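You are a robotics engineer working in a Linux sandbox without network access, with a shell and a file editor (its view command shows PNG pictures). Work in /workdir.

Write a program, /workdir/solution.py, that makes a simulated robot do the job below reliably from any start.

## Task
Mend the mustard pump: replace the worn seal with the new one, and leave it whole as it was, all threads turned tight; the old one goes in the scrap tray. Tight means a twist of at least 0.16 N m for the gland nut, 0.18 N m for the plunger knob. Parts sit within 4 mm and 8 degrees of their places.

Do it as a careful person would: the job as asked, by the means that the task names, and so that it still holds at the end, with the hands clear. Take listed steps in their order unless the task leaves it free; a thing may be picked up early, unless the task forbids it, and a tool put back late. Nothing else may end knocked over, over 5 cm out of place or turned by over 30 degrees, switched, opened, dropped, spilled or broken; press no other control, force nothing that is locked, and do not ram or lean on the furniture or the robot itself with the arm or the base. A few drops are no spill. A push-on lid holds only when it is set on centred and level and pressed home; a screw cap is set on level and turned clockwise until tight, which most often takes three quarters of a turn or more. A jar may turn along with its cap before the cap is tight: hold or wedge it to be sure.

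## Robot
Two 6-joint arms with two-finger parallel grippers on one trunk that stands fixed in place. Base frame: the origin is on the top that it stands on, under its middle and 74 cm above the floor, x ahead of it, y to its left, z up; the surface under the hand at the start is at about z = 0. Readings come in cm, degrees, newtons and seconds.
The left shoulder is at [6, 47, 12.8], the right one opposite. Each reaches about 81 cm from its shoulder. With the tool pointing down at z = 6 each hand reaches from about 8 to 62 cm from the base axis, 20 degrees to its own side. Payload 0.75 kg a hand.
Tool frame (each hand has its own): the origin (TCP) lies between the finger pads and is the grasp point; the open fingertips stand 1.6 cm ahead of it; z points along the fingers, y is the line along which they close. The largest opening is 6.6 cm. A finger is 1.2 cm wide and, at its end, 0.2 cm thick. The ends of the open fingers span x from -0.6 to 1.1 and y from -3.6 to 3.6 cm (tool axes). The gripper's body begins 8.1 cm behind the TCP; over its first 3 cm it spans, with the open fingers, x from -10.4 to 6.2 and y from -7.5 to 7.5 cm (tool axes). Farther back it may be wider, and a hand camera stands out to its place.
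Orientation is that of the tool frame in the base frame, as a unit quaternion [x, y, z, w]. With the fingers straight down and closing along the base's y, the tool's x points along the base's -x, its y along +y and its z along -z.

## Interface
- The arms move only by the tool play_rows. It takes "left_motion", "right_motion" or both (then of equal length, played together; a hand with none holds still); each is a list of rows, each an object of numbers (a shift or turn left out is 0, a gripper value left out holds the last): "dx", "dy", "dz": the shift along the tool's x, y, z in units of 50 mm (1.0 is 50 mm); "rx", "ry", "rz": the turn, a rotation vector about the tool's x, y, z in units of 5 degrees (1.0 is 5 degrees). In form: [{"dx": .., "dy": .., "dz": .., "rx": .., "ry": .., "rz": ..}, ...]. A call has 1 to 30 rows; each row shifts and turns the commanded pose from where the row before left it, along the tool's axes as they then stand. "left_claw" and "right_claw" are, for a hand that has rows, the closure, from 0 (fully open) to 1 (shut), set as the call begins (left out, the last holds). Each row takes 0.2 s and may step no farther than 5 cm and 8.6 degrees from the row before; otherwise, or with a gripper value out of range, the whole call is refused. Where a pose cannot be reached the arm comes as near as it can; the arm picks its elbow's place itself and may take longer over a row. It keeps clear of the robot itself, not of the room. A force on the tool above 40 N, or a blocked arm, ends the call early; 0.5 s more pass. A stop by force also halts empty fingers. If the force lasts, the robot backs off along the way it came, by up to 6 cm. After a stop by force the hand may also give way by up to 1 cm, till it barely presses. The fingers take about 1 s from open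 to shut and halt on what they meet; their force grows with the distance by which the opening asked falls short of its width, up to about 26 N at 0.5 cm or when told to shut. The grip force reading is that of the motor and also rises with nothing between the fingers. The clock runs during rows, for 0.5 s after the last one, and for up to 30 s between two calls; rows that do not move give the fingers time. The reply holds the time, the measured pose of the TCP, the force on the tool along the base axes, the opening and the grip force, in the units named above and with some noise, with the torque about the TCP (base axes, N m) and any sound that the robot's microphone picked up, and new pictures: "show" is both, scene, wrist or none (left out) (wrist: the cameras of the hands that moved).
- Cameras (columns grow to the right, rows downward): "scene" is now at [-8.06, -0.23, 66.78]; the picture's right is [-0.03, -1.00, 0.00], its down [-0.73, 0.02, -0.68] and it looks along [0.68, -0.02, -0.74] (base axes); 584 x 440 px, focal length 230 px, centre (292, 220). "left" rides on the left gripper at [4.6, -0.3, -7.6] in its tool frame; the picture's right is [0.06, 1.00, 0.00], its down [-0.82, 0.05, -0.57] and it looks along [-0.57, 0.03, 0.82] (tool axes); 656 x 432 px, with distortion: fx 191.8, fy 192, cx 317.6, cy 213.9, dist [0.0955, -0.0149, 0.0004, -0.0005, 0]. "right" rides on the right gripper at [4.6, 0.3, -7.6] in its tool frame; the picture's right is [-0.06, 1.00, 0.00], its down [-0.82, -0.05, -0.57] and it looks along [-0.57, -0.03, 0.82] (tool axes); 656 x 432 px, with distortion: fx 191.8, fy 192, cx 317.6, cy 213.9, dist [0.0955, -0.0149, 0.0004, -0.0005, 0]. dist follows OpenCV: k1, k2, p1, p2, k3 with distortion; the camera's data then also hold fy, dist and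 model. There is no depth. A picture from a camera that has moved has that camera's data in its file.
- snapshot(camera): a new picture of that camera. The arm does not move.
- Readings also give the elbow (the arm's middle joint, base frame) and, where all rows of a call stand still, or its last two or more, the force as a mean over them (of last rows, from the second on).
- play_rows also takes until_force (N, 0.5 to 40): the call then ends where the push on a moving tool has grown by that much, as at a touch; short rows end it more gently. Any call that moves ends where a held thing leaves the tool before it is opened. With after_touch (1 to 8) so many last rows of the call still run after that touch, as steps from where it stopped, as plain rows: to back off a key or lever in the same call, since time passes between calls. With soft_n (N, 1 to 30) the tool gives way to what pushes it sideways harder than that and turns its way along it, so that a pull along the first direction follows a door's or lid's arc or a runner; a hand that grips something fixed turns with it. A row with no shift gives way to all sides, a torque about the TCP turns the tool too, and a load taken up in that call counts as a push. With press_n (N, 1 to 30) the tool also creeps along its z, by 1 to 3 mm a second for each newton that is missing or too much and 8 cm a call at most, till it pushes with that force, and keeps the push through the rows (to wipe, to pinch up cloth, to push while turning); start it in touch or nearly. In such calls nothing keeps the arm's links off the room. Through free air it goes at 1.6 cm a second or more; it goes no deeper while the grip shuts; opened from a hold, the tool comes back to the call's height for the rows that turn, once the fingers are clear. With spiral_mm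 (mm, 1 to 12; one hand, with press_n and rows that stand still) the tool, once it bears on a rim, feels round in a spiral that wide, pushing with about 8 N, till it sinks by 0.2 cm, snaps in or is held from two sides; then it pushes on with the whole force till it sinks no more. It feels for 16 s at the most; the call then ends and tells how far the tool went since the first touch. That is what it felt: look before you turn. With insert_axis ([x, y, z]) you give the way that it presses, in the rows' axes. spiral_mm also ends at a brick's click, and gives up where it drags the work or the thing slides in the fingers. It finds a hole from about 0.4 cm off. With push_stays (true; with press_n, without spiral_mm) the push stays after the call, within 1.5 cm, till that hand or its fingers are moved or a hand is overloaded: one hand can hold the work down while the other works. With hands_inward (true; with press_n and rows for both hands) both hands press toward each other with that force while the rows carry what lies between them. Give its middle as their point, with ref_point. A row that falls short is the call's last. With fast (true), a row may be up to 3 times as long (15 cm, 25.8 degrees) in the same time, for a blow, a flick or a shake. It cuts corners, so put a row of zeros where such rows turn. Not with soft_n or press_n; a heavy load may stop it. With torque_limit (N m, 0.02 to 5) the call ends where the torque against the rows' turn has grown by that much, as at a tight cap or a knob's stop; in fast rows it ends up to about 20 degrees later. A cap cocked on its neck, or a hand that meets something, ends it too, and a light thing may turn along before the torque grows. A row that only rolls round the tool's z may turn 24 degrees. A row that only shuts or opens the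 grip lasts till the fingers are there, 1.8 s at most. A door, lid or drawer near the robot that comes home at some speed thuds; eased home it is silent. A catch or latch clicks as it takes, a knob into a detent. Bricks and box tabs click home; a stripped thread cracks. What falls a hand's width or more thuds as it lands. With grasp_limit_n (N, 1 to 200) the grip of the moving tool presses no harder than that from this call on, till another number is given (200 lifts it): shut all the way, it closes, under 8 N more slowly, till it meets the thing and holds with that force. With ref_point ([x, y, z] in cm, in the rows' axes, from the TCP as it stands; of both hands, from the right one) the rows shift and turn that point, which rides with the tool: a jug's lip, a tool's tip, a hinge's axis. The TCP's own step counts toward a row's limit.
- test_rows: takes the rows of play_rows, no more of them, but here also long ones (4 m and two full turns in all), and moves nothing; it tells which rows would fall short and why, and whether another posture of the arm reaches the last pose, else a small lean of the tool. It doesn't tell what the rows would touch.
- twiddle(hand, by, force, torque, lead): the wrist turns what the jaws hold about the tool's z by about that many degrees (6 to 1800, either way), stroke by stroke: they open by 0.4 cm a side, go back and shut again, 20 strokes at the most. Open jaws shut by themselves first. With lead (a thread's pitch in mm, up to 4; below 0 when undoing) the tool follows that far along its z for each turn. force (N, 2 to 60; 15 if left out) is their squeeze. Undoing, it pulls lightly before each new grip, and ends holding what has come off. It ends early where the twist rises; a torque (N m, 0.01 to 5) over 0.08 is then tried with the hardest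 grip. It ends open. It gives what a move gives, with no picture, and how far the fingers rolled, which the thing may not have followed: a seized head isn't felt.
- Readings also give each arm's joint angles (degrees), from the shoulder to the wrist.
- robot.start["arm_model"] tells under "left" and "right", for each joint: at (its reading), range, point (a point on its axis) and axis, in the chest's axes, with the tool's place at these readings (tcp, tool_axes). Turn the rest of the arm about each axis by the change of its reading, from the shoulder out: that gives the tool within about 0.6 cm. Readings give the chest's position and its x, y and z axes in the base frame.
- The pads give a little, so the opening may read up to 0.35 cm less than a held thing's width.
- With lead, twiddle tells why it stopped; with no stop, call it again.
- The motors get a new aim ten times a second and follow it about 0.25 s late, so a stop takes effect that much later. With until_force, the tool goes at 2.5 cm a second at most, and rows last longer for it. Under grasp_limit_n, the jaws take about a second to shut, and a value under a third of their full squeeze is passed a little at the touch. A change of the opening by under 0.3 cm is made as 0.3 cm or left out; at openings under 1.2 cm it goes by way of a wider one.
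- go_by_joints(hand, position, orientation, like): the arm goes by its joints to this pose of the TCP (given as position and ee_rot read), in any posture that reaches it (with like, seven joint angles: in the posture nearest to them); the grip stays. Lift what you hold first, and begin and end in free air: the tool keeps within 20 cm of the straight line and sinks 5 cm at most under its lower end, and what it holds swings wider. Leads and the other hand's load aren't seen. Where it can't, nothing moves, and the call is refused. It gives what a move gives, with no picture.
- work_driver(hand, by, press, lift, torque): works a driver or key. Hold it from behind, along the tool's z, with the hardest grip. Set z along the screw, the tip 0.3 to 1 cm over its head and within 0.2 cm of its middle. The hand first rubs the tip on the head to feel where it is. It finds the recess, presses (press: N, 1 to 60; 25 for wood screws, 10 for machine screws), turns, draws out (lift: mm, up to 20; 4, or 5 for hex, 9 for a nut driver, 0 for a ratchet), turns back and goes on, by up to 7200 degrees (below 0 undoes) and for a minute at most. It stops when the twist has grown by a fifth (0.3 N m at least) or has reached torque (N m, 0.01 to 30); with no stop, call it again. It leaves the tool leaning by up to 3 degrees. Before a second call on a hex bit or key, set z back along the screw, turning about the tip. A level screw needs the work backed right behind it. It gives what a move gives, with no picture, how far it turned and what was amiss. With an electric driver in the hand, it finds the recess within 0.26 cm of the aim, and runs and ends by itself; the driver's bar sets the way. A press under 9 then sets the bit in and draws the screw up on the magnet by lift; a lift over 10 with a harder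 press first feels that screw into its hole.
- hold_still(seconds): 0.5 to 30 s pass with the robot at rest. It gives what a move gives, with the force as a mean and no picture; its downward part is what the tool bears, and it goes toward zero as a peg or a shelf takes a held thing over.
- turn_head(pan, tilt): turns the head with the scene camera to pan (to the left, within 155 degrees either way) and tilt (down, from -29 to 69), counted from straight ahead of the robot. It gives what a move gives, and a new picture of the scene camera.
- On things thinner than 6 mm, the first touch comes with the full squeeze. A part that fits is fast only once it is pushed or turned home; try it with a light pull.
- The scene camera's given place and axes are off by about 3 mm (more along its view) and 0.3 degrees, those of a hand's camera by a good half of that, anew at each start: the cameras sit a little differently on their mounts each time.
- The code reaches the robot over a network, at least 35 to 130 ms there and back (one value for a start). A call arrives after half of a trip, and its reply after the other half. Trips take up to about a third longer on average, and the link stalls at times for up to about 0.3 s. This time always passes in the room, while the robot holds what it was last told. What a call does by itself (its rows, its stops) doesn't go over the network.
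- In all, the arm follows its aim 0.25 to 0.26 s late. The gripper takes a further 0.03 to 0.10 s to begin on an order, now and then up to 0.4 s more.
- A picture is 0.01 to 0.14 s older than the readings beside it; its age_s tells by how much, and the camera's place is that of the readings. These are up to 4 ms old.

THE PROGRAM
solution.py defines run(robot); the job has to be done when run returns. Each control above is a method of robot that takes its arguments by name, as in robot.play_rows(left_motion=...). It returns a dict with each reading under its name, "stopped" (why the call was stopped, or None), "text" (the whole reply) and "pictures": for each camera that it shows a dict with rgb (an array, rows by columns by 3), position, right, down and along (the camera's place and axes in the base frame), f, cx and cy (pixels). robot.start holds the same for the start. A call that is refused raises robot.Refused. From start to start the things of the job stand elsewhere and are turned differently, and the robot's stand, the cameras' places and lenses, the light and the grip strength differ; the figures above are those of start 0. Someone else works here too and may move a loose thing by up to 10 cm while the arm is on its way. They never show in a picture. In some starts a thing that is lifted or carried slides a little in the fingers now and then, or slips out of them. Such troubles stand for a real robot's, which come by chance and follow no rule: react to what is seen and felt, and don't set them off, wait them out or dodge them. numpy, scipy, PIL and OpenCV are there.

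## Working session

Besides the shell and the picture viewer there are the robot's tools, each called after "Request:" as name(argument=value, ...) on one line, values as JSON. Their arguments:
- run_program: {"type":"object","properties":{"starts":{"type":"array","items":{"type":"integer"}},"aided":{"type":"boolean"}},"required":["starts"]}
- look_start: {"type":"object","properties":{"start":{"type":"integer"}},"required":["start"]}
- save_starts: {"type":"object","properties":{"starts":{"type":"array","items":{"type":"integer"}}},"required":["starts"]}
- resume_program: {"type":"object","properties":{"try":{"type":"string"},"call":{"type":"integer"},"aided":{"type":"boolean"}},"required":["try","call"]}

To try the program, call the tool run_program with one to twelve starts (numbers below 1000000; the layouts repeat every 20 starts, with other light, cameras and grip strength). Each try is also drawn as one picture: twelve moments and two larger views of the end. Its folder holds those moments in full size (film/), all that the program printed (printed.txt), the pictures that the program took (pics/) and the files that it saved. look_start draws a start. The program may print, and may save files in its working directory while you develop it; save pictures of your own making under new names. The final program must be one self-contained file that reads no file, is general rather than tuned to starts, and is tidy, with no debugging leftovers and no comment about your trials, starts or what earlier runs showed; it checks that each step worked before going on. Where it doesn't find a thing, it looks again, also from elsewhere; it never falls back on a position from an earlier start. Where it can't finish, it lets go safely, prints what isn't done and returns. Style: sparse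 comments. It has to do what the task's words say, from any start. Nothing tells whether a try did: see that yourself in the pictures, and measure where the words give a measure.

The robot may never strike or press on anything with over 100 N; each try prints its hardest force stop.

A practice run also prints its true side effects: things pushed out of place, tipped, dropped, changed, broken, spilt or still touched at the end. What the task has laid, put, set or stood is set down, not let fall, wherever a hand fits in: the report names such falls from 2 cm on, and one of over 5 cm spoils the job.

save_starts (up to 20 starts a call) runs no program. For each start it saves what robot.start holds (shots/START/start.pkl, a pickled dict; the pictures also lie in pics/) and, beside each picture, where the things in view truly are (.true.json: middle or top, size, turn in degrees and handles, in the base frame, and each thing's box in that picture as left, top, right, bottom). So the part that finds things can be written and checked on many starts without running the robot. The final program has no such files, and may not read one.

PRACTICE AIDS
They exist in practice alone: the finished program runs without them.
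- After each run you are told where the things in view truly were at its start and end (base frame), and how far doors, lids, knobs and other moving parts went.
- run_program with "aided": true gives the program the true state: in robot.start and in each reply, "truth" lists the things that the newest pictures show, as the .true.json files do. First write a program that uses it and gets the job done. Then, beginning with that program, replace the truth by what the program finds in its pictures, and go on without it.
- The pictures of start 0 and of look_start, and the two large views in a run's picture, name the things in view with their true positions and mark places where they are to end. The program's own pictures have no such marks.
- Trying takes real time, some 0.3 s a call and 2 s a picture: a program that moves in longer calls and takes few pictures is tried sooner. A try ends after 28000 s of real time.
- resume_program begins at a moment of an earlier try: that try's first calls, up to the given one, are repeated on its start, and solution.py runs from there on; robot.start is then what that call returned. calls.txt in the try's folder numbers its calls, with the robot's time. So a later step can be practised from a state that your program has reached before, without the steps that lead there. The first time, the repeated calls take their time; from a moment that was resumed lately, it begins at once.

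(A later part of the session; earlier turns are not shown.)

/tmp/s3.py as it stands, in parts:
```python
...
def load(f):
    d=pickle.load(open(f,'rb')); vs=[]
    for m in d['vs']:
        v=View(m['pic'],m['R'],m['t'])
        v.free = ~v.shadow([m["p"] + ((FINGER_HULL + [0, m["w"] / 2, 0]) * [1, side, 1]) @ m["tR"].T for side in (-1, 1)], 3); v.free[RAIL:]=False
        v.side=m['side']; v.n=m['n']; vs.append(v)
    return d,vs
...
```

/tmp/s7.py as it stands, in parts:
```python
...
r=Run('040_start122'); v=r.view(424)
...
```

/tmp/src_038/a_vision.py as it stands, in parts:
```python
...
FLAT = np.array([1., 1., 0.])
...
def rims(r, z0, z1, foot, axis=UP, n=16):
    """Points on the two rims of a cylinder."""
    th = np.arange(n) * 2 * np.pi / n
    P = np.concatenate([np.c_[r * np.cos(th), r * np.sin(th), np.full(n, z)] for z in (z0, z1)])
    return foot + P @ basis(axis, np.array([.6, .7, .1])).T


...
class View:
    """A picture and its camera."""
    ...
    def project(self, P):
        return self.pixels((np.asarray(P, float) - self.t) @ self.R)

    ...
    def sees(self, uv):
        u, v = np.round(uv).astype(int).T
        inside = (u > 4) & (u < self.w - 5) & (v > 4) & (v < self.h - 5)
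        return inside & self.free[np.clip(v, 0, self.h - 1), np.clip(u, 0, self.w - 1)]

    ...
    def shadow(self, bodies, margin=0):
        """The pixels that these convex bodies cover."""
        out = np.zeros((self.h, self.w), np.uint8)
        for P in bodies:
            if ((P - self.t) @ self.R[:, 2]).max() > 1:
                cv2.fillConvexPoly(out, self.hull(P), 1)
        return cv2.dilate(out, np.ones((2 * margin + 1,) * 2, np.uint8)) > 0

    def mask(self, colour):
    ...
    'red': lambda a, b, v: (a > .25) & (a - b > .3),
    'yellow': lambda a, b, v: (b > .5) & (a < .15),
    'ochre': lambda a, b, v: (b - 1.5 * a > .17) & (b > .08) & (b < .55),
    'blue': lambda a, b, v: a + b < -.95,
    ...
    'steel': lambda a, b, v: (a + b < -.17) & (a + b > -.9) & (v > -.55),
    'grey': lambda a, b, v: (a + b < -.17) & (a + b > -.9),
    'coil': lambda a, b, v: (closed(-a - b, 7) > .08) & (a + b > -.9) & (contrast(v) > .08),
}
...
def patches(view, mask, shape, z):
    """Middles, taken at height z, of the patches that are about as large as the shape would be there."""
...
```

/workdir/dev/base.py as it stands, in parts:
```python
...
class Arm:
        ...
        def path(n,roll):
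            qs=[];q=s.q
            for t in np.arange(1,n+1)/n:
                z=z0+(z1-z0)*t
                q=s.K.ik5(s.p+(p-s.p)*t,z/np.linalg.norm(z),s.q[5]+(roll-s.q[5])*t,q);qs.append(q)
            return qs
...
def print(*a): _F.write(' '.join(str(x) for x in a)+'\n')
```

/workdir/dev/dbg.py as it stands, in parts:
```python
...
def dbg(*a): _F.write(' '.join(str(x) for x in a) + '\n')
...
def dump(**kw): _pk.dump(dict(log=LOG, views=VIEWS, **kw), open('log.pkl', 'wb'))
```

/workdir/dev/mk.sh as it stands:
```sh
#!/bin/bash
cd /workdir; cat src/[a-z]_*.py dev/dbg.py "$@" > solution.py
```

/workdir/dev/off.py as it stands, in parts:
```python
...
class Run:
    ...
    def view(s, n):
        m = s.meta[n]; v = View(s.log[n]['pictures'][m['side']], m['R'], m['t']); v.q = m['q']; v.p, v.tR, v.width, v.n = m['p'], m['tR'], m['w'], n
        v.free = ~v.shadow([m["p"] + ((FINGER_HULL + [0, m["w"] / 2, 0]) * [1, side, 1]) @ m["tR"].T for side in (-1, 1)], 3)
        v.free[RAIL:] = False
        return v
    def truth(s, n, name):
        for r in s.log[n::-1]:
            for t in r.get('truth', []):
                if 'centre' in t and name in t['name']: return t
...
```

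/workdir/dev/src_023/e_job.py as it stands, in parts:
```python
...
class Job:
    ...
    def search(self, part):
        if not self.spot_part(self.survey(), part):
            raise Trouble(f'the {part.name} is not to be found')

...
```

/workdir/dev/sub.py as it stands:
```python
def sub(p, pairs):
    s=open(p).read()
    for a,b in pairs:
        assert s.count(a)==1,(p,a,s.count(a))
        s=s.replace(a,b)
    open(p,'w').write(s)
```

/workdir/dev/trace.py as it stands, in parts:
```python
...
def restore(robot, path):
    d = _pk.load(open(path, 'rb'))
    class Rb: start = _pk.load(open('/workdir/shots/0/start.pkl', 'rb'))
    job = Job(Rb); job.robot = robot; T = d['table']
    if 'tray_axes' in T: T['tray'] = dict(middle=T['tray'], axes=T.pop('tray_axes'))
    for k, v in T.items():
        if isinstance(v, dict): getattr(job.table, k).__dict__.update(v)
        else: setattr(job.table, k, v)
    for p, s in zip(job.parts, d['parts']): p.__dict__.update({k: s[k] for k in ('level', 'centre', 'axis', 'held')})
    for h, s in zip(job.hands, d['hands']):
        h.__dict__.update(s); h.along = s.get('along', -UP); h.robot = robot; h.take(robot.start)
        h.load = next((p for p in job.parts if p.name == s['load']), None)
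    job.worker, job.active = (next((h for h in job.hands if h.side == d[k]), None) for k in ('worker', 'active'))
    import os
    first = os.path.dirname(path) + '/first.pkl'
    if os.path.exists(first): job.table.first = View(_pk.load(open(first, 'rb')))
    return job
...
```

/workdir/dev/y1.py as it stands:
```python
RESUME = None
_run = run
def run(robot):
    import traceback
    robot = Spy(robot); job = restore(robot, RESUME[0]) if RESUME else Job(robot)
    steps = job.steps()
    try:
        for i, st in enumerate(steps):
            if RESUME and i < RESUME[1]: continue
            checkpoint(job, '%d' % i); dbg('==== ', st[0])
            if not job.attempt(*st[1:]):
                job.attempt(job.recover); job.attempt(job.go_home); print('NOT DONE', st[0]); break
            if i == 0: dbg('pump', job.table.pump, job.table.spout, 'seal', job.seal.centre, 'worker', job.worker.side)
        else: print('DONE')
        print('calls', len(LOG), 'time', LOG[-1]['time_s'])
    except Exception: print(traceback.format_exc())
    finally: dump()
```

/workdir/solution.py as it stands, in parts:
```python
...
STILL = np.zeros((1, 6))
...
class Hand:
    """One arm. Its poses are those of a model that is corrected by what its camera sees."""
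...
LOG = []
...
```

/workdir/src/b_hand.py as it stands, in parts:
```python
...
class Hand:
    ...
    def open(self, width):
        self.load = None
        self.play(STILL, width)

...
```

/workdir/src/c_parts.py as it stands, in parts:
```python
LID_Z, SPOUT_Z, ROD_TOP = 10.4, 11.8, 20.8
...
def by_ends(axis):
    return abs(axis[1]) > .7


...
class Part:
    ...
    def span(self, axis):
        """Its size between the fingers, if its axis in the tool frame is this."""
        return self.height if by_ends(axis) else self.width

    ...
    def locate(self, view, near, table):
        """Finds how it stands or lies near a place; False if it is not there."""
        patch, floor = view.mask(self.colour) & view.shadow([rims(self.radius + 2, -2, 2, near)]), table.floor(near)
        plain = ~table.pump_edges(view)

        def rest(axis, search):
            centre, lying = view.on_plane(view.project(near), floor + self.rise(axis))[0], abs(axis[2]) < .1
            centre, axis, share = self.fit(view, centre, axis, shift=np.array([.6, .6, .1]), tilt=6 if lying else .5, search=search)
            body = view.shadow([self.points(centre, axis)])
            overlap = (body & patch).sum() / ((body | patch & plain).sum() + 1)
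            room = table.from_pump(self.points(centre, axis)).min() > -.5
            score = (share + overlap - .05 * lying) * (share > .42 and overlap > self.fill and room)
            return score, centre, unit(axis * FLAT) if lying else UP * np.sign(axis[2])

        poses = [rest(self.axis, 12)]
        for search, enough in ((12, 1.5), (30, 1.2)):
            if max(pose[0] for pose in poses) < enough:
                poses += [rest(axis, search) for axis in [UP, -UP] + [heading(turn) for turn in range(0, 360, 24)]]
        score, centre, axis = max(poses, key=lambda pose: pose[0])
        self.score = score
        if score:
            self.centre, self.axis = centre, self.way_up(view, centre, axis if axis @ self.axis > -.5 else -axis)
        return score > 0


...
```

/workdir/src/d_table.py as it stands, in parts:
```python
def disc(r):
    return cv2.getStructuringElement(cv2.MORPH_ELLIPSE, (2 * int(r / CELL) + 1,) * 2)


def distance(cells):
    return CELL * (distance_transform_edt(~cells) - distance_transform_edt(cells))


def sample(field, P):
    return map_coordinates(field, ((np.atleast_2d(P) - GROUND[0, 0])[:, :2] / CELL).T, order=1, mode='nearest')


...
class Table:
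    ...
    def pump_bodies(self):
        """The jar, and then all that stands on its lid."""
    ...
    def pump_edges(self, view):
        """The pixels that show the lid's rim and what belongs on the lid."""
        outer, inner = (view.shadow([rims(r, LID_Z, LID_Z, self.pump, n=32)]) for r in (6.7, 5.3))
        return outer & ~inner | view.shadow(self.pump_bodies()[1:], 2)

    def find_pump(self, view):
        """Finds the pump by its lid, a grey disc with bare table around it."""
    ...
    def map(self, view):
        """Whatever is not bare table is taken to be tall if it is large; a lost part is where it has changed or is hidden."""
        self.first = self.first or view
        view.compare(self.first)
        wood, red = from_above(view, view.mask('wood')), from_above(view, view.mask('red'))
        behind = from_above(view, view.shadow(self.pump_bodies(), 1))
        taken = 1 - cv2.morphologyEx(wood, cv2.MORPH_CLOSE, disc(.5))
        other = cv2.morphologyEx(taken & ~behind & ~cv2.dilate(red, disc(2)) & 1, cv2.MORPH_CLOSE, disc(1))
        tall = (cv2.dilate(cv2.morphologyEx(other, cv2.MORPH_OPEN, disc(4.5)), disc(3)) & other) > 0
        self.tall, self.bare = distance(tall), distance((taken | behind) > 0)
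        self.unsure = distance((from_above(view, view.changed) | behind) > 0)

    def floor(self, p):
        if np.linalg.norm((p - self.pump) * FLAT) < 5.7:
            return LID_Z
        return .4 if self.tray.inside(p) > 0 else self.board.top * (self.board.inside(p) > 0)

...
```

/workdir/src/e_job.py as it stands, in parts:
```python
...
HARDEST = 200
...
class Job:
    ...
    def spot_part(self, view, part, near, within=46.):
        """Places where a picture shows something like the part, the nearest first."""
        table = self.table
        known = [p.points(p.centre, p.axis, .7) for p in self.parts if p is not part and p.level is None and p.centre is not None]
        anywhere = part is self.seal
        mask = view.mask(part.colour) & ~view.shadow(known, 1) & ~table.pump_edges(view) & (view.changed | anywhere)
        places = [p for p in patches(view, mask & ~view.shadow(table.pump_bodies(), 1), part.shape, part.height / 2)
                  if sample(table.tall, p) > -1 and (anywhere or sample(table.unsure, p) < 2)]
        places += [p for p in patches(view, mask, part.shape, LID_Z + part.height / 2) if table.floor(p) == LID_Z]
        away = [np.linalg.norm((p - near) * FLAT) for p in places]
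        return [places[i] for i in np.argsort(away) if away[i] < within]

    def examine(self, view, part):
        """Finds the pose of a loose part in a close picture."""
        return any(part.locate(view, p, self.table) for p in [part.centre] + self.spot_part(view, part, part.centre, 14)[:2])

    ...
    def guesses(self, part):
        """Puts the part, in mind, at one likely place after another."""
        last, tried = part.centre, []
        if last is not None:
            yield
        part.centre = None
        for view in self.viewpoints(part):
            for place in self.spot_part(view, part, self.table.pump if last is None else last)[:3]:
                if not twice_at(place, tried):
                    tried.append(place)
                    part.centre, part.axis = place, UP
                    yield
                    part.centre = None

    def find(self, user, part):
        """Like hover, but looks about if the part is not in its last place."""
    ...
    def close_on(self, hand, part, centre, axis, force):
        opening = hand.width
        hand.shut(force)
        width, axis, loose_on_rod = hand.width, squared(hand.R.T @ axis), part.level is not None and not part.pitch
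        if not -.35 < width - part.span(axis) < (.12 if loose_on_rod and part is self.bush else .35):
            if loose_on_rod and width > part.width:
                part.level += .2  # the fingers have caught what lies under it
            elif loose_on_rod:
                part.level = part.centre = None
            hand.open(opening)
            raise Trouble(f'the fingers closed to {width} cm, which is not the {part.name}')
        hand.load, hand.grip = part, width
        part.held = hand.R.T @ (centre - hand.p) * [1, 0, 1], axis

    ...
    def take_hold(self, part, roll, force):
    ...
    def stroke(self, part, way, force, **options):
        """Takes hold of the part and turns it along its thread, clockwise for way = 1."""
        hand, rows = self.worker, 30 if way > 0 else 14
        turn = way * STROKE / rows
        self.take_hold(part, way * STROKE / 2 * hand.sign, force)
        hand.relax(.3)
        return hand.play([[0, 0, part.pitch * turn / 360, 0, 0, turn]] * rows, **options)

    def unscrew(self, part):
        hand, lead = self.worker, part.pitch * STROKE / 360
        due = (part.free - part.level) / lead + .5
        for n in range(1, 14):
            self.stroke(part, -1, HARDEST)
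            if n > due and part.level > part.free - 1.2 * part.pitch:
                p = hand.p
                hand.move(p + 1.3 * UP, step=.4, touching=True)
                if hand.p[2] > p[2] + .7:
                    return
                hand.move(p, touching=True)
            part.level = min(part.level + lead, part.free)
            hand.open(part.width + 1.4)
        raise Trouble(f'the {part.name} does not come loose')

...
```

```bash
cd /workdir && tail -n 12 src/a_vision.py; head -n 4 src/b_hand.py; cat dev/off.py /tmp/job0.py /tmp/v5.py /tmp/s7.py /tmp/t1.py /tmp/t3.py dev/sum.sh dev/sub.py; ls; ls runs 2>/dev/null | tail -30
```

```text
                x = refine(residual, x, sigma, np.full(len(P), .03), 8)
        self.foot, self.axis, self.levels = pose(x)
        good = (weight > .3) & (abs(residual(x)) < slack)
        self.count = np.bincount(part[good], minlength=count)
        self.share = self.count / np.maximum(np.bincount(part, minlength=count), 1)
        self.points = (P + self.levels[part, None] * UP)[good], found[good], n[good]
        self.uv, self.good = uv, good

    def at(self, height):
        return self.foot + height * self.axis


JOINTS = [0, 1, 3, 4, 5, 6]
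PLAY = np.array([.17, .85, .45, .22, .3, .3])  # how far friction leaves each joint behind its aim
RUN_UP = np.array([.3, .7, .9, .35, .5, 0])  # and how far each has to go to get over it
SAG = 2.5
# offline use: from off import *
import os, sys, pickle, glob
os.chdir('/tmp')
for _f in sorted(glob.glob('/workdir/src/[a-z]_*.py')) + ['/workdir/dev/dbg.py']: exec(compile(open(_f).read(), _f, 'exec'))
class Run:
    def __init__(s, name):
        d = pickle.load(open(glob.glob(f'/workdir/runs/{name}*/log.pkl')[0], 'rb')); s.d = d; s.log = d['log']; s.meta = {m['n']: m for m in d['views']}
    def view(s, n):
        m = s.meta[n]; v = View(s.log[n]['pictures'][m['side']], m['R'], m['t']); v.q = m['q']; v.p, v.tR, v.width, v.n = m['p'], m['tR'], m['w'], n
        v.free = ~v.shadow([m["p"] + ((FINGER_HULL + [0, m["w"] / 2, 0]) * [1, side, 1]) @ m["tR"].T for side in (-1, 1)], 3)
        v.free[RAIL:] = False
        return v
    def truth(s, n, name):
        for r in s.log[n::-1]:
            for t in r.get('truth', []):
                if 'centre' in t and name in t['name']: return t
def label(im, t):
    im = im.copy(); cv2.putText(im, str(t), (3, 16), 0, 0.55, (0, 0, 0), 3); cv2.putText(im, str(t), (3, 16), 0, 0.55, (0, 255, 0), 1); return im
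import sys; sys.path.insert(0,'/workdir/dev')
from off import *
_src=open('/workdir/dev/trace.py').read()
exec(_src[_src.index('def state'):_src.index('_survey = ')])
_pk=pickle
class Rb: start=pickle.load(open('/workdir/shots/0/start.pkl','rb'))
import sys; sys.path.insert(0,'/workdir/dev')
from off import *
# v5.py scale box run:n run:n ...
S=float(sys.argv[1]); x0,y0,x1,y1=map(int,sys.argv[2].split(',')); cols=int(sys.argv[3])
ims=[]; runs={}
for a in sys.argv[4:]:
    rn,ns=a.split(':')
    if rn not in runs: runs={rn:Run(rn)}
    for n in ns.split(','):
        v=runs[rn].view(int(n)); ims.append(label(cv2.resize(v.rgb.astype(np.uint8)[y0:y1,x0:x1,::-1],None,fx=S,fy=S,interpolation=cv2.INTER_CUBIC),rn+' '+n))
tile(ims,cols)
exec(open('/tmp/job0.py').read())
r=Run('040_start122'); v=r.view(424)
class R2: start=r.log[421]
job=restore(R2,'/workdir/runs/040_start122/cp_d3.pkl')
k=job.knob; near=np.array([8.32,4.75,.95]); print(v.project(near), v.project([7.8,4.4,1]))
print(k.axis, sample(job.table.tall,near))
for ax in (UP,-UP):
  for s in (12,30):
    f=Fit(v,[k.shape],near-ax*k.height/2,ax,shift=np.array([.6,.6,.1]),tilt=.5,search=s); print(ax,s,f.foot,f.share,f.count)
im=draw(v,[f],(220,80,400,240),3); m=v.mask('yellow'); print(m.sum(), [c[155,290] for c in v.cache['tints']])
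cv2.imwrite('/tmp/m.png',im)
import sys,re,pickle,glob,numpy as np
for d in sorted(glob.glob('/workdir/runs/%s_*'%sys.argv[1])):
    L=pickle.load(open(d+'/log.pkl','rb'))['log']; txt=open(d+'/dbg.txt').read()
    side=re.search(r'worker (\w+)',txt).group(1); line=d[-12:]+' '+side[0]
    for m in re.finditer(r'(\d+) t\d+ tighten\(\) -> (\w+)',txt):
        n=int(m.group(1)); tw=[L[i][side+'_torque'][2] for i in range(n-8,n+1)]
        line+=' | %s %s'%(m.group(2)[0],' '.join('%.2f'%x for x in tw[-6:]))
    pumps=[t for r in L for t in r.get('truth',[]) if t['name']=='mustard pump']
    line+=' | pump %s %s'%(pumps[-1]['centre'][:2],pumps[-1]['yaw']) if pumps else ''
    line+=' astray %d feel %d'%(txt.count('ASTRAY'),txt.count(' feel'))
    print(line)
import sys,re,pickle,glob,numpy as np
for d in sorted(glob.glob('/workdir/runs/%s*'%sys.argv[1])):
    L=pickle.load(open(d+'/log.pkl','rb'))['log']; txt=open(d+'/dbg.txt').read()
    cps=[(int(m.group(2)),m.group(1)) for m in re.finditer(r'checkpoint (\d+) call (\d+)',txt)]
    last=None; out=[]
    for i,r in enumerate(L):
        for t in r.get('truth',[]):
            if t['name']=='mustard pump':
                c=np.array(t['centre'][:2])-2.2*np.array([np.sin(np.radians(t['yaw'])),-np.cos(np.radians(t['yaw']))]); cur=(c,t['yaw'],t['tilt'])
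                if last is None: last=cur
                if np.linalg.norm(cur[0]-last[0])>.25 or abs(cur[1]-last[1])>2 or cur[2]>1:
                    out.append('%d(s%s) %s %s t%s'%(i,[s for n,s in cps if n<=i][-1],(cur[0]-last[0]).round(1),cur[1]-last[1],cur[2])); last=cur
    print(d[-12:],'; '.join(out))
#!/bin/bash
# short digest of a run
for d in "$@"; do echo "######## $d"; cat runs/$d/printed.txt | cut -c1-200; grep -E "^====|!!|   ! |feel|tighten|worker|cal " runs/$d/dbg.txt | grep -v "^ *!! \(install\|remove\|scrap\|take_off\|fetch\|pick\|set_down\)" | cut -c1-170; done
def sub(p, pairs):
    s=open(p).read()
    for a,b in pairs:
        assert s.count(a)==1,(p,a,s.count(a))
        s=s.replace(a,b)
    open(p,'w').write(s)
__pycache__
dev
pics
runs
shots
solution.py
src
start0
038_start85
038_start86
038_start87
038_start89
038_start91
038_start93
039_start101
039_start102
039_start104
039_start106
039_start107
039_start114
039_start115
039_start117
039_start119
039_start62
039_start84
039_start87
040_start120
040_start121
040_start122
040_start123
040_start124
040_start125
040_start126
040_start127
040_start132
040_start134
040_start137
040_start138
```

```bash
cd /workdir && cp -r src /tmp/src_040 && cat > /tmp/s8.py <<'EOF'
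exec(open('/tmp/job0.py').read())
import re
# tints inside the true outline of parts, for many views
parts={'knob':(2.05,1.9),'worn':(1.35,1.0)}
out={k:[] for k in parts}
for d in sorted(glob.glob('/workdir/runs/040_*')):
    name=os.path.basename(d); r=Run(name)
    for n in list(r.meta)[::3]:
        for k,(rad,h) in parts.items():
            t=next((t for t in r.log[n].get('truth',[]) if 'centre' in t and k in t['name']),None)
            if not t or t['centre'][2]>3: continue
            v=r.view(n); c=np.array(t['centre'])
            uv=v.project(c[None])
            if not v.sees(uv)[0] or np.linalg.norm(v.t-c)>30: continue
            v.mask('yellow'); m=v.shadow([rims(rad*.45,0,h*.45,c)])&v.free
            if m.sum()<10: continue
            out[k].append([np.median(x[m]) for x in v.cache['tints']]+[t['tilt'],int(name[-3:]),n,m.sum()])
    del r
pickle.dump(out,open('/tmp/tints.pkl','wb'))
for k,o in out.items():
    o=np.array(o); print(k,len(o))
    for s in np.unique(o[:,4]):
        x=o[o[:,4]==s]; print(int(s), len(x), 'a',np.percentile(x[:,0],[10,50,90]),'b',np.percentile(x[:,1],[10,50,90]),'v',np.percentile(x[:,2],[10,50,90]))
EOF
python3 /tmp/s8.py; python3 /tmp/s7.py
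```

```text
knob 74
120 9 a [-0.15 -0.02  0.04] b [-0.17  0.66  1.02] v [-0.24  0.06  0.26]
121 4 a [-0.2  -0.1  -0.01] b [-0.27  0.29  0.95] v [-1.02 -0.55  0.  ]
122 11 a [-0.19 -0.1  -0.01] b [-0.24  0.53  0.74] v [-0.67  0.15  0.27]
123 4 a [-0.16 -0.07 -0.04] b [0.31 0.61 0.9 ] v [0.13 0.28 0.44]
124 9 a [-0.11 -0.09 -0.06] b [0.35 0.37 0.78] v [0.17 0.31 0.51]
125 5 a [-0.05 -0.04  0.01] b [0.61 0.85 0.95] v [-0.27  0.27  0.31]
126 4 a [-0.08 -0.06 -0.05] b [0.38 0.66 0.83] v [-0.13  0.2   0.26]
127 3 a [-0.22 -0.21 -0.06] b [-0.28 -0.28  0.55] v [-0.66 -0.64 -0.16]
132 5 a [-0.07 -0.04 -0.03] b [0.43 0.7  0.91] v [0.14 0.19 0.42]
134 4 a [-0.21 -0.15 -0.04] b [-0.29  0.09  0.77] v [-0.56 -0.34  0.31]
137 6 a [-0.06 -0.03 -0.02] b [0.48 0.83 1.01] v [0.08 0.19 0.31]
138 10 a [-0.23 -0.04  0.11] b [-0.33  0.66  1.27] v [-0.67 -0.21  0.26]
worn 37
120 4 a [-0.01  0.01  0.06] b [0.02 0.08 0.11] v [-0.65 -0.55 -0.5 ]
121 3 a [-0.01  0.01  0.12] b [0.13 0.16 0.19] v [-1.12 -0.88 -0.71]
122 2 a [0.06 0.15 0.24] b [-0.01  0.11  0.23] v [-0.6  -0.54 -0.49]
123 2 a [0.02 0.05 0.08] b [0.08 0.08 0.09] v [-0.81 -0.77 -0.72]
124 2 a [0.05 0.14 0.22] b [-0.    0.11  0.21] v [-0.54 -0.46 -0.37]
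125 5 a [-0.    0.01  0.05] b [0.12 0.12 0.25] v [-0.24 -0.1  -0.05]
126 3 a [-0.    0.03  0.05] b [0.19 0.22 0.24] v [-0.54 -0.26 -0.14]
127 1 a [0.08 0.08 0.08] b [0.03 0.03 0.03] v [-0.42 -0.42 -0.42]
132 5 a [-0.02  0.01  0.05] b [0.08 0.26 0.29] v [-0.73 -0.5  -0.17]
134 3 a [-0.01 -0.    0.  ] b [0.08 0.13 0.16] v [-0.21  0.01  0.11]
137 3 a [-0.02  0.02  0.08] b [-0.03  0.05  0.23] v [-0.91 -0.89 -0.82]
138 4 a [-0.    0.08  0.25] b [-0.1  -0.01  0.08] v [-0.94 -0.67 -0.46]
[303.88 171.88] [304.33 162.68]
[0. 0. 1.] [0.14]
[0. 0. 1.] 12 [7.41 4.08 0.1 ] [0.41] [29]
[0. 0. 1.] 30 [7.41 4.08 0.1 ] [0.41] [29]
[-0. -0. -1.] 12 [7.73 4.35 2.3 ] [0.92] [55]
[-0. -0. -1.] 30 [7.72 4.35 2.3 ] [0.92] [55]
221 [np.float32(-0.14105225), np.float32(0.3500905), np.float32(0.4157343)]
```

```bash
cd /workdir && python3 - <<'EOF'
import re,glob,numpy as np
for run in ('038','039','040'):
    rows=[]
    for d in sorted(glob.glob('runs/%s_*'%run)):
        for l in open(d+'/dbg.txt'):
            m=re.search(r'(\d+) t\d+ examine\(view(\d+)\) -> True s([\d.]+) \[at \[(.*?)\] \[(.*?)\]\] T\[(.*?)\]',l)
            if m:
                c=np.array(m.group(4).split(),float); t=np.array(m.group(6).split(','),float)
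                rows.append((float(m.group(3)),np.linalg.norm(c-t),d[-3:],m.group(2),c,t))
    s=np.array([r[0] for r in rows]); print(run,len(rows),np.percentile(s,[0,1,5,25,50]))
    for r in sorted(rows,key=lambda r:r[0]):
        if r[0]<1.2: print('   ',r[0],round(r[1],1),*r[2:])
EOF
```

```text
038 169 [1.18   1.2204 1.38   1.48   1.62  ]
    1.18 0.2 t93 192 [  7.52 -14.34   0.61] [  7.7 -14.3   0.6]
039 161 [1.34  1.366 1.44  1.53  1.68 ]
040 381 [0.59 0.62 0.72 1.39 1.59]
    0.59 8.8 132 288 [20.28 -1.88 11.66] [29.1 -1.6 11.8]
    0.61 20.4 127 361 [25.17 -0.78 11.67] [24.3 16.3  0.6]
    0.62 19.5 127 384 [25.12  0.31 11.65] [24.3 16.3  0.6]
    0.62 8.7 132 369 [20.37 -0.13 11.67] [28.9 -1.8 11.8]
    0.62 21.9 134 262 [24.44  5.01 11.65] [28.7 23.8  1.2]
    0.63 9.2 122 360 [25.22  0.6  11.67] [32.8  5.8 11.1]
    0.63 12.3 137 282 [14.82 -5.55 11.64] [ 13.1 -10.6   0.6]
    0.64 19.4 127 405 [25.09  0.33 11.64] [24.3 16.3  0.6]
    0.65 8.1 122 334 [24.87  4.49 11.66] [32.8  5.8 11.1]
    0.65 27.8 126 271 [19.86  1.27 11.63] [ 10.  -22.3   0.6]
    0.65 9.1 132 346 [19.95 -0.38 11.65] [28.9 -1.8 11.8]
    0.67 25.0 123 294 [ 26.95 -12.33  11.66] [ 29.9 -34.5   0.6]
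    0.68 10.3 132 292 [18.86 -3.06 11.63] [29.1 -1.6 11.8]
    0.69 28.6 126 273 [18.76  2.63 11.64] [ 10.  -22.3   0.6]
    0.69 16.1 127 412 [25.01  4.64 11.64] [24.3 16.3  0.6]
    0.69 9.9 132 318 [20.11 -5.73 11.68] [29.1 -1.6 11.8]
    0.69 23.7 134 327 [23.74  3.12 11.64] [28.7 23.8  1.2]
    0.7 9.8 132 290 [19.59 -4.12 11.66] [29.1 -1.6 11.8]
    0.72 7.9 122 290 [24.94  5.23 11.65] [32.8  5.8 11.1]
    0.72 7.9 122 311 [24.96  5.28 11.64] [32.8  5.8 11.1]
    0.73 9.9 132 339 [19.99 -6.08 11.64] [28.9 -1.8 11.8]
    0.73 23.9 134 302 [21.29  3.68 11.66] [28.7 23.8  1.2]
    0.74 21.6 134 279 [24.84  5.35 11.65] [28.7 23.8  1.2]
    0.75 7.8 132 351 [21.76  1.34 11.65] [28.9 -1.8 11.8]
    0.76 9.1 132 344 [19.95  0.07 11.65] [28.9 -1.8 11.8]
    0.77 9.6 132 295 [19.5  -2.49 11.61] [29.1 -1.6 11.8]
    0.77 9.7 132 298 [20.72 -6.51 11.66] [29.1 -1.6 11.8]
    0.79 7.6 122 332 [25.25  5.5  11.64] [32.8  5.8 11.1]
    0.79 22.9 134 323 [22.98  4.32 11.69] [28.7 23.8  1.2]
    0.82 23.3 121 501 [25.13 -5.52 12.56] [ 44.  -14.    1.9]
    0.82 14.9 127 415 [26.24  6.52 11.64] [24.3 16.3  0.6]
    0.84 0.9 120 288 [29.02 -5.33 11.74] [29.4 -5.9 11.1]
    0.84 9.2 122 339 [25.41  0.41 11.67] [32.8  5.8 11.1]
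    0.84 41.5 134 410 [14.02 47.3   2.13] [45.6 20.4  1.9]
    0.86 21.4 127 356 [26.91 -1.83 11.68] [24.3 16.3  0.6]
    0.9 61.9 124 542 [ 3.48 -2.09  1.06] [24.4 47.1 32.3]
    0.92 31.9 121 296 [24.67 -0.92 11.64] [ 41.1 -25.9   0.6]
    0.92 9.0 124 547 [32.62  3.18 11.47] [28.7  6.4 18.9]
    0.93 14.2 137 297 [13.97 -1.72 11.66] [ 13.1 -10.6   0.6]
    0.95 40.8 134 447 [13.97 46.22  2.13] [45.6 20.4  1.9]
    0.98 0.7 125 457 [27.84 -6.33 11.03] [27.2 -6.  11.1]
    1.04 0.3 124 495 [33.63 16.23  1.01] [33.7 16.5  1.1]
    1.08 28.1 123 297 [35.1  -6.92  0.59] [ 29.9 -34.5   0.6]
    1.08 6.5 132 478 [24.27 -2.37 12.33] [24.7 -2.6 18.8]
    1.1 0.8 125 461 [27.91 -6.35 10.94] [27.2 -6.  11.1]
    1.11 25.5 127 456 [29.34 -7.66  2.19] [43.4 13.6  1.9]
    1.12 0.2 138 309 [22.26 -5.41 11.07] [22.3 -5.2 11.1]
    1.12 0.3 138 447 [ 25.01 -14.83   1.02] [ 25.2 -15.1   1. ]
    1.13 0.8 134 229 [25.84 23.53  1.04] [26.6 23.7  1.1]
    1.14 0.1 122 275 [10.49 16.93  0.6 ] [10.4 16.9  0.6]
    1.14 0.4 124 260 [33.33 16.74  1.01] [33.4 17.1  1.1]
    1.15 15.4 121 659 [25.95 -1.26 11.48] [16.8 -9.3  2.1]
    1.17 15.4 121 665 [25.83 -1.12 11.44] [16.8 -9.3  2.1]
    1.17 0.4 122 655 [25.35  3.77 12.38] [25.   3.7 12.5]
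    1.18 0.3 120 256 [18.59 -8.13  1.  ] [18.9 -8.2  1. ]
```

```bash
cd /workdir && python3 - <<'EOF'
import sys; sys.path.insert(0,'dev')
from sub import sub
sub('src/a_vision.py',[("""    'yellow': lambda a, b, v: (b > .5) & (a < .15),
""","""    'yellow': lambda a, b, v: (b - np.minimum(a, 0) + .4 * np.maximum(v, 0) > .5) & (b > .2) & (a < .15),
"""),("""    'grey': lambda a, b, v: (a + b < -.17) & (a + b > -.9),
""","")])
sub('src/c_parts.py',[("""        if score:
            self.centre""","""        if score > 1:
            self.centre"""),("        return score > 0\n","        return score > 1\n")])
sub('src/d_table.py',[("""        tall = (cv2.dilate(cv2.morphologyEx(other, cv2.MORPH_OPEN, disc(4.5)), disc(3)) & other) > 0
""","""        tall = large(other, 4.5)
        if self.tall is not None and not large((self.tall < 0) & ~tall, 1.5).any():
            tall &= (self.tall < 1) | large(tall & (self.tall > 0), 3)
"""),("""def distance(cells):""","""def large(cells, r):
    \"\"\"The patches, or their parts, that are wide enough to hold a disc.\"\"\"
    return (cv2.dilate(cv2.morphologyEx(cells.astype(np.uint8), cv2.MORPH_OPEN, disc(r)), disc(3)) & cells) > 0


def distance(cells):""")])
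sub('src/e_job.py',[("""        mask = view.mask(part.colour) & ~view.shadow(known, 1) & ~table.pump_edges(view) & (view.changed | anywhere)
        places = [p for p in patches(view, mask & ~view.shadow(table.pump_bodies(), 1), part.shape, part.height / 2)
                  if sample(table.tall, p) > -1 and (anywhere or sample(table.unsure, p) < 2)]
        places += [p for p in patches(view, mask, part.shape, LID_Z + part.height / 2) if table.floor(p) == LID_Z]
        away = [np.linalg.norm((p - near) * FLAT) for p in places]
        return [places[i] for i in np.argsort(away) if away[i] < within]
""","""        mask = view.mask(part.colour) & ~view.shadow(known, 1) & (view.changed & ~table.pump_edges(view) | anywhere)
        places = [p for p in patches(view, mask & ~view.shadow(table.pump_bodies(), 1), part.shape, part.height / 2)
                  if sample(table.tall, p) > -1 and (anywhere or sample(table.unsure, p) < 2)]
        places += [p for p in patches(view, mask, part.shape, LID_Z + part.height / 2) if table.floor(p) == LID_Z][:2]
        return sorted((p for p in places if np.linalg.norm((p - near) * FLAT) < within), key=lambda p: np.linalg.norm(p - near * FLAT))
"""),("else last)[:3]:","else last)[:5]:"),
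("""        if not -.35 < width - part.span(axis) < (""","""        least = -.8 if part.pitch and by_ends(axis) else -.35
        if not least < width - part.span(axis) < ("""),
("""        due = (part.free - part.level) / lead + .5
        for n in range(1, 14):
            self.stroke(part, -1, HARDEST)
""","""        loose = part.level >= part.free
        due = -1 if loose else (part.free - part.level) / lead + .5
        for n in range(not loose, 14):
            if n:
                self.stroke(part, -1, HARDEST, **({'torque_limit': .3} if loose else {}))
            else:
                self.take_hold(part, 0., HARDEST)
""")])
EOF
grep -n "mask('grey')\|'grey'" src/*.py | cut -c1-140
cat > /tmp/s9.py <<'EOF'
exec(open('/tmp/job0.py').read())
r=Run('040_start122'); v=r.view(424)
class R2: start=r.log[421]
job=restore(R2,'/workdir/runs/040_start122/cp_d3.pkl')
k=job.knob; k.centre=np.array([8.32,4.75,.95]); print(job.examine(v,k),k.score,k.centre,k.axis, v.mask('yellow').sum())
EOF
python3 /tmp/s9.py
```

```text
src/a_vision.py:166:    'grey': lambda r, g, b: 20 * (b - r) / ((r + g + b) / 3 + 30),
src/a_vision.py:168:    'black': lambda r, g, b: CHANNELS['dark'](r, g, b) + .6 * CHANNELS['grey'](r, g, b),
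src/a_vision.py:172:    'coil': lambda r, g, b: 12 * texture(np.log((r + g + b) / 3 + 25)) + .6 * closed(CHANNELS['grey'](r, g, b), 7),
src/c_parts.py:4:LID = Shape([(6, -.5, 0)], [('far', 6, 0, 'grey')])
src/d_table.py:96:                middle, *sides = (map_coordinates(view.channel('grey'), u.T[::-1], order=1, mode='nearest') for u in uv)
True 1.670796100731113 [7.72 4.35 1.35] [-0. -0. -1.] 2828
```

```bash
cd /workdir && cat > /tmp/s10.py <<'EOF'
exec(open('/tmp/job0.py').read())
ims=[]
for d in sorted(glob.glob('/workdir/runs/0[34][90]_*')):
    if not os.path.exists(d+'/first.pkl'): continue
    name=os.path.basename(d); r=Run(name)
    job=Job(Rb); T=job.table
    ns=[i for i,x in enumerate(r.log) if i and 'scene' in x.get('pictures',{}) and abs(x['head pan, tilt'][0])<5]
    line=name
    for k,n in enumerate(ns):
        v=View(r.log[n]['pictures']['scene'])
        if not (T.find_pump(v) and T.tray.find(v)): line+=' X'; continue
        T.board.find(v); T.map(v)
        if k==0:
            ps=job.spot_part(v,job.seal,T.pump); t=r.truth(n,'new')
            line+=' seal %d %s %s'%(len(ps),ps[0],t and t['centre']); first=(T.tall<0).copy()
        line+=' %d'%((T.tall<0)&~first).sum()
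    print(line[:200]); del r
EOF
python3 /tmp/s10.py
```

```text
039_start101 seal 1 [ 13.01 -19.33   0.5 ] [12.9, -19.4, 0.5] 0
039_start102 seal 1 [ 34.7 -11.5   0.5] [34.2, -11.4, 0.5] 0
039_start104 seal 1 [ 17.89 -15.16   0.5 ] [17.8, -15.2, 0.5] 0Traceback (most recent call last):
  File "/tmp/s10.py", line 15, in <module>
    line+=' seal %d %s %s'%(len(ps),ps[0],t and t['centre']); first=(T.tall<0).copy()
                                    ~~^^^
IndexError: list index out of range
```

```bash
cd /workdir && sed -i 's/ps\[0\],t and/ps[:1],t and/' /tmp/s10.py && python3 /tmp/s10.py; grep -n "spot_part" runs/039_start106/dbg.txt | head
```

```text
039_start101 seal 1 [array([ 13.01, -19.33,   0.5 ])] [12.9, -19.4, 0.5] 0
039_start102 seal 1 [array([ 34.7, -11.5,   0.5])] [34.2, -11.4, 0.5] 0
039_start104 seal 1 [array([ 17.89, -15.16,   0.5 ])] [17.8, -15.2, 0.5] 0
039_start106 seal 0 [] [34.7, -3.4, 0.5] 0 24
039_start107 seal 1 [array([ 22.78, -29.18,   0.5 ])] [22.8, -29.5, 0.5] 0
039_start114 seal 1 [array([ 26.88, -28.33,   0.5 ])] [26.4, -28.0, 0.5] 0
039_start115 seal 1 [array([15.31, -3.05,  0.5 ])] [15.1, -3.0, 0.5] 0
039_start117 seal 1 [array([  8.35, -29.16,   0.5 ])] [8.1, -29.2, 0.5] 0 18 22
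039_start119 seal 1 [array([  6.27, -26.42,   0.5 ])] [6.6, -26.3, 0.5] 0
039_start62 seal 1 [array([ 34.36, -11.64,   0.5 ])] [34.2, -11.4, 0.5] 0
039_start84 seal 1 [array([ 18.33, -15.22,   0.5 ])] [17.8, -15.2, 0.5] 0
039_start87 seal 1 [array([ 23.29, -29.39,   0.5 ])] [22.8, -29.5, 0.5] 0
040_start120 seal 1 [array([ 35.92, -31.96,   0.5 ])] [36.1, -32.2, 0.5] 0 41 12 9 12 7 8 9 12 10 20 13 18
040_start121 seal 1 [array([ 12.73, -19.04,   0.5 ])] [12.9, -19.4, 0.5] 0 29 35 33 63 31 48 30 32 108 87 29 35 126 135 125 136 143 140 132 130 140 136
040_start122 seal 1 [array([ 34.77, -11.07,   0.5 ])] [34.2, -11.4, 0.5] 0 53 73 99 39 73 56 104 72 80 104 125 75 53 46 66 79 81 125 155 188 178 184 176 179 158 136 178 184 160
040_start123 seal 0 [] [38.2, -7.8, 0.5] 0 24 33 19 16 25 13 31 15 9 35 11 12 13 13 7 8 12 10 11 9 8 16 9 20 11 12 22 18 12
040_start124 seal 1 [array([ 18. , -15.4,   0.5])] [17.8, -15.2, 0.5] 0 60 48 270 284 299 281 353 318 263 323 328 328 348 326 99 102 91 88 99
040_start125 seal 1 [array([ 21.46, -27.91,   0.5 ])] [20.4, -27.4, 1.3] 0 35 63 90 65 85 100 123 129 106 102 95 110 103 112 101 92 106
040_start126 seal 0 [] [34.7, -3.4, 0.5] 0 48 51 45 37 983 980 1010 998 1012 1007 969 997 1000 980 981 1000 995 999 1004 1000 995 1014 1004 970 987 972 989 1003 983 1000
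040_start127 seal 1 [array([ 23.4 , -29.17,   0.5 ])] [22.8, -29.5, 0.5] 0 22 36 93 90 84 94 94 91 93 100 95 82 89 94 94 92 83 88 94 85
040_start132 seal 1 [array([ 32.85, -18.93,   0.5 ])] [32.4, -18.9, 0.5] 0 92 73 96 110 100 137 127 96 82 80 90 103 123 127 139 137 83 85 101 112 125 130 152 145 172 196 181 186 210 199
040_start134 seal 1 [array([ 26.04, -28.22,   0.5 ])] [26.4, -28.0, 0.5] 0 14 26 23 18 26 33 30 24 28 30 39 45 76 83 93 98 55 57 48 53 56 45 64 47 45 37 53 48 59
040_start137 seal 1 [array([  8.23, -29.31,   0.5 ])] [8.1, -29.2, 0.5] 0 90 39 57 40 66 50 53 107 86 189 190 156 151 123 158 130 134 156 145 158
040_start138 seal 1 [array([ 21.23, -18.24,   0.5 ])] [21.3, -18.8, 0.5] 0 31 45 11 286 34 29 42 67 22 25 15 15 13
4:3 t6 spot_part(view3, [24.51  1.85  0.  ]) -> () [at None [0. 0. 1.]] T[34.7, -3.4, 0.5]/0/-117.0
58:   85 t168 spot_part(view85, [19.48 16.86  1.16], 14) -> () [at [19.48 16.86  1.16] [0. 0. 1.]] T[19.0, 16.7, 1.1]/0/-56.0
74:   103 t205 spot_part(view103, [30.19 16.84  1.96], 14) -> () [at [30.19 16.84  1.96] [0. 0. 1.]] T[29.8, 16.9, 2.0]/0/-79.0
120:   172 t334 spot_part(view172, [39.16 12.37  2.25], 14) -> () [at [39.16 12.37  2.25] [0. 0. 1.]] T[38.9, 12.5, 1.9]/0/-63.0
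136:   191 t371 spot_part(view191, [ 9.01 16.94  0.55], 14) -> () [at [ 9.01 16.94  0.55] [0. 0. 1.]] T[8.5, 16.6, 0.6]/0/-79.0
151:   209 t402 spot_part(view209, [21.53 29.68  0.81], 14) -> () [at [21.53 29.68  0.81] [0. 0. 1.]] T[21.0, 29.5, 0.9]/0/-17.0
160:    212 t410 spot_part(view212, [24.51  1.85  0.  ]) -> () [at None [0. 0. 1.]] T[34.7, -3.4, 0.5]/0/-117.0
163:    222 t443 spot_part(view218, [24.64  2.18  0.  ]) -> ([34.16 -3.18  0.5 ]) [at None [0. 0. 1.]] T[34.7, -3.4, 0.5]/0/-117.0
164:      224 t452 spot_part(view224, [34.16 -3.18  0.5 ], 14) -> ([34.74 -3.66  0.5 ]) [at [34.16 -3.18  0.5 ] [0. 0. 1.]] T[34.7, -3.4, 0.5]/0/-117.0
174:    238 t479 spot_part(view238, [38.92 21.46  0.6 ], 14) -> ([38.8  21.34  0.5 ]) [at [38.92 21.46  0.6 ] [0. 0. 1.]] T[38.6, 21.7, 0.5]/0/-124.0
```

```bash
cd /workdir && cat > dev/y10.py <<'EOF'
_rng = []
_play = Hand.play
_drops = []
def _play2(s, rows, width=None, **o):
    if not _rng: _rng.append(np.random.default_rng(int(abs(LOG[0]['right_position'][1]) * 100 + abs(LOG[0]['left_force'][0]) * 1000)))
    rng = _rng[0]
    moved = sum(np.linalg.norm(r[:3]) for r in rows)
    if s.load and s.load.level is None and moved > 3 and not o and len(rows) > 2 and len(_drops) < 3 and s.load not in _drops[-1:] and rng.random() < .07:
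        k = int(rng.integers(1, len(rows))); part = s.load
        _play(s, rows[:k], width)
        _drops.append(part); s.load = None
        _play(s, STILL, min(part.width + 1.2, 6.6)); _play(s, [STILL[0]] * 3); _play(s, STILL, 0); s.load = part
        dbg('DROP', part.name, 'at', s.p, 'w', s.width); print('DROP', part.name, s.p - [0, 0, 0])
        return _play(s, STILL)
    return _play(s, rows, width, **o)
Hand.play = _play2
EOF
dev/mk.sh dev/trace.py dev/y1.py dev/y10.py && python3 -c "import ast;ast.parse(open('solution.py').read())"
```

```text
(no output)
```

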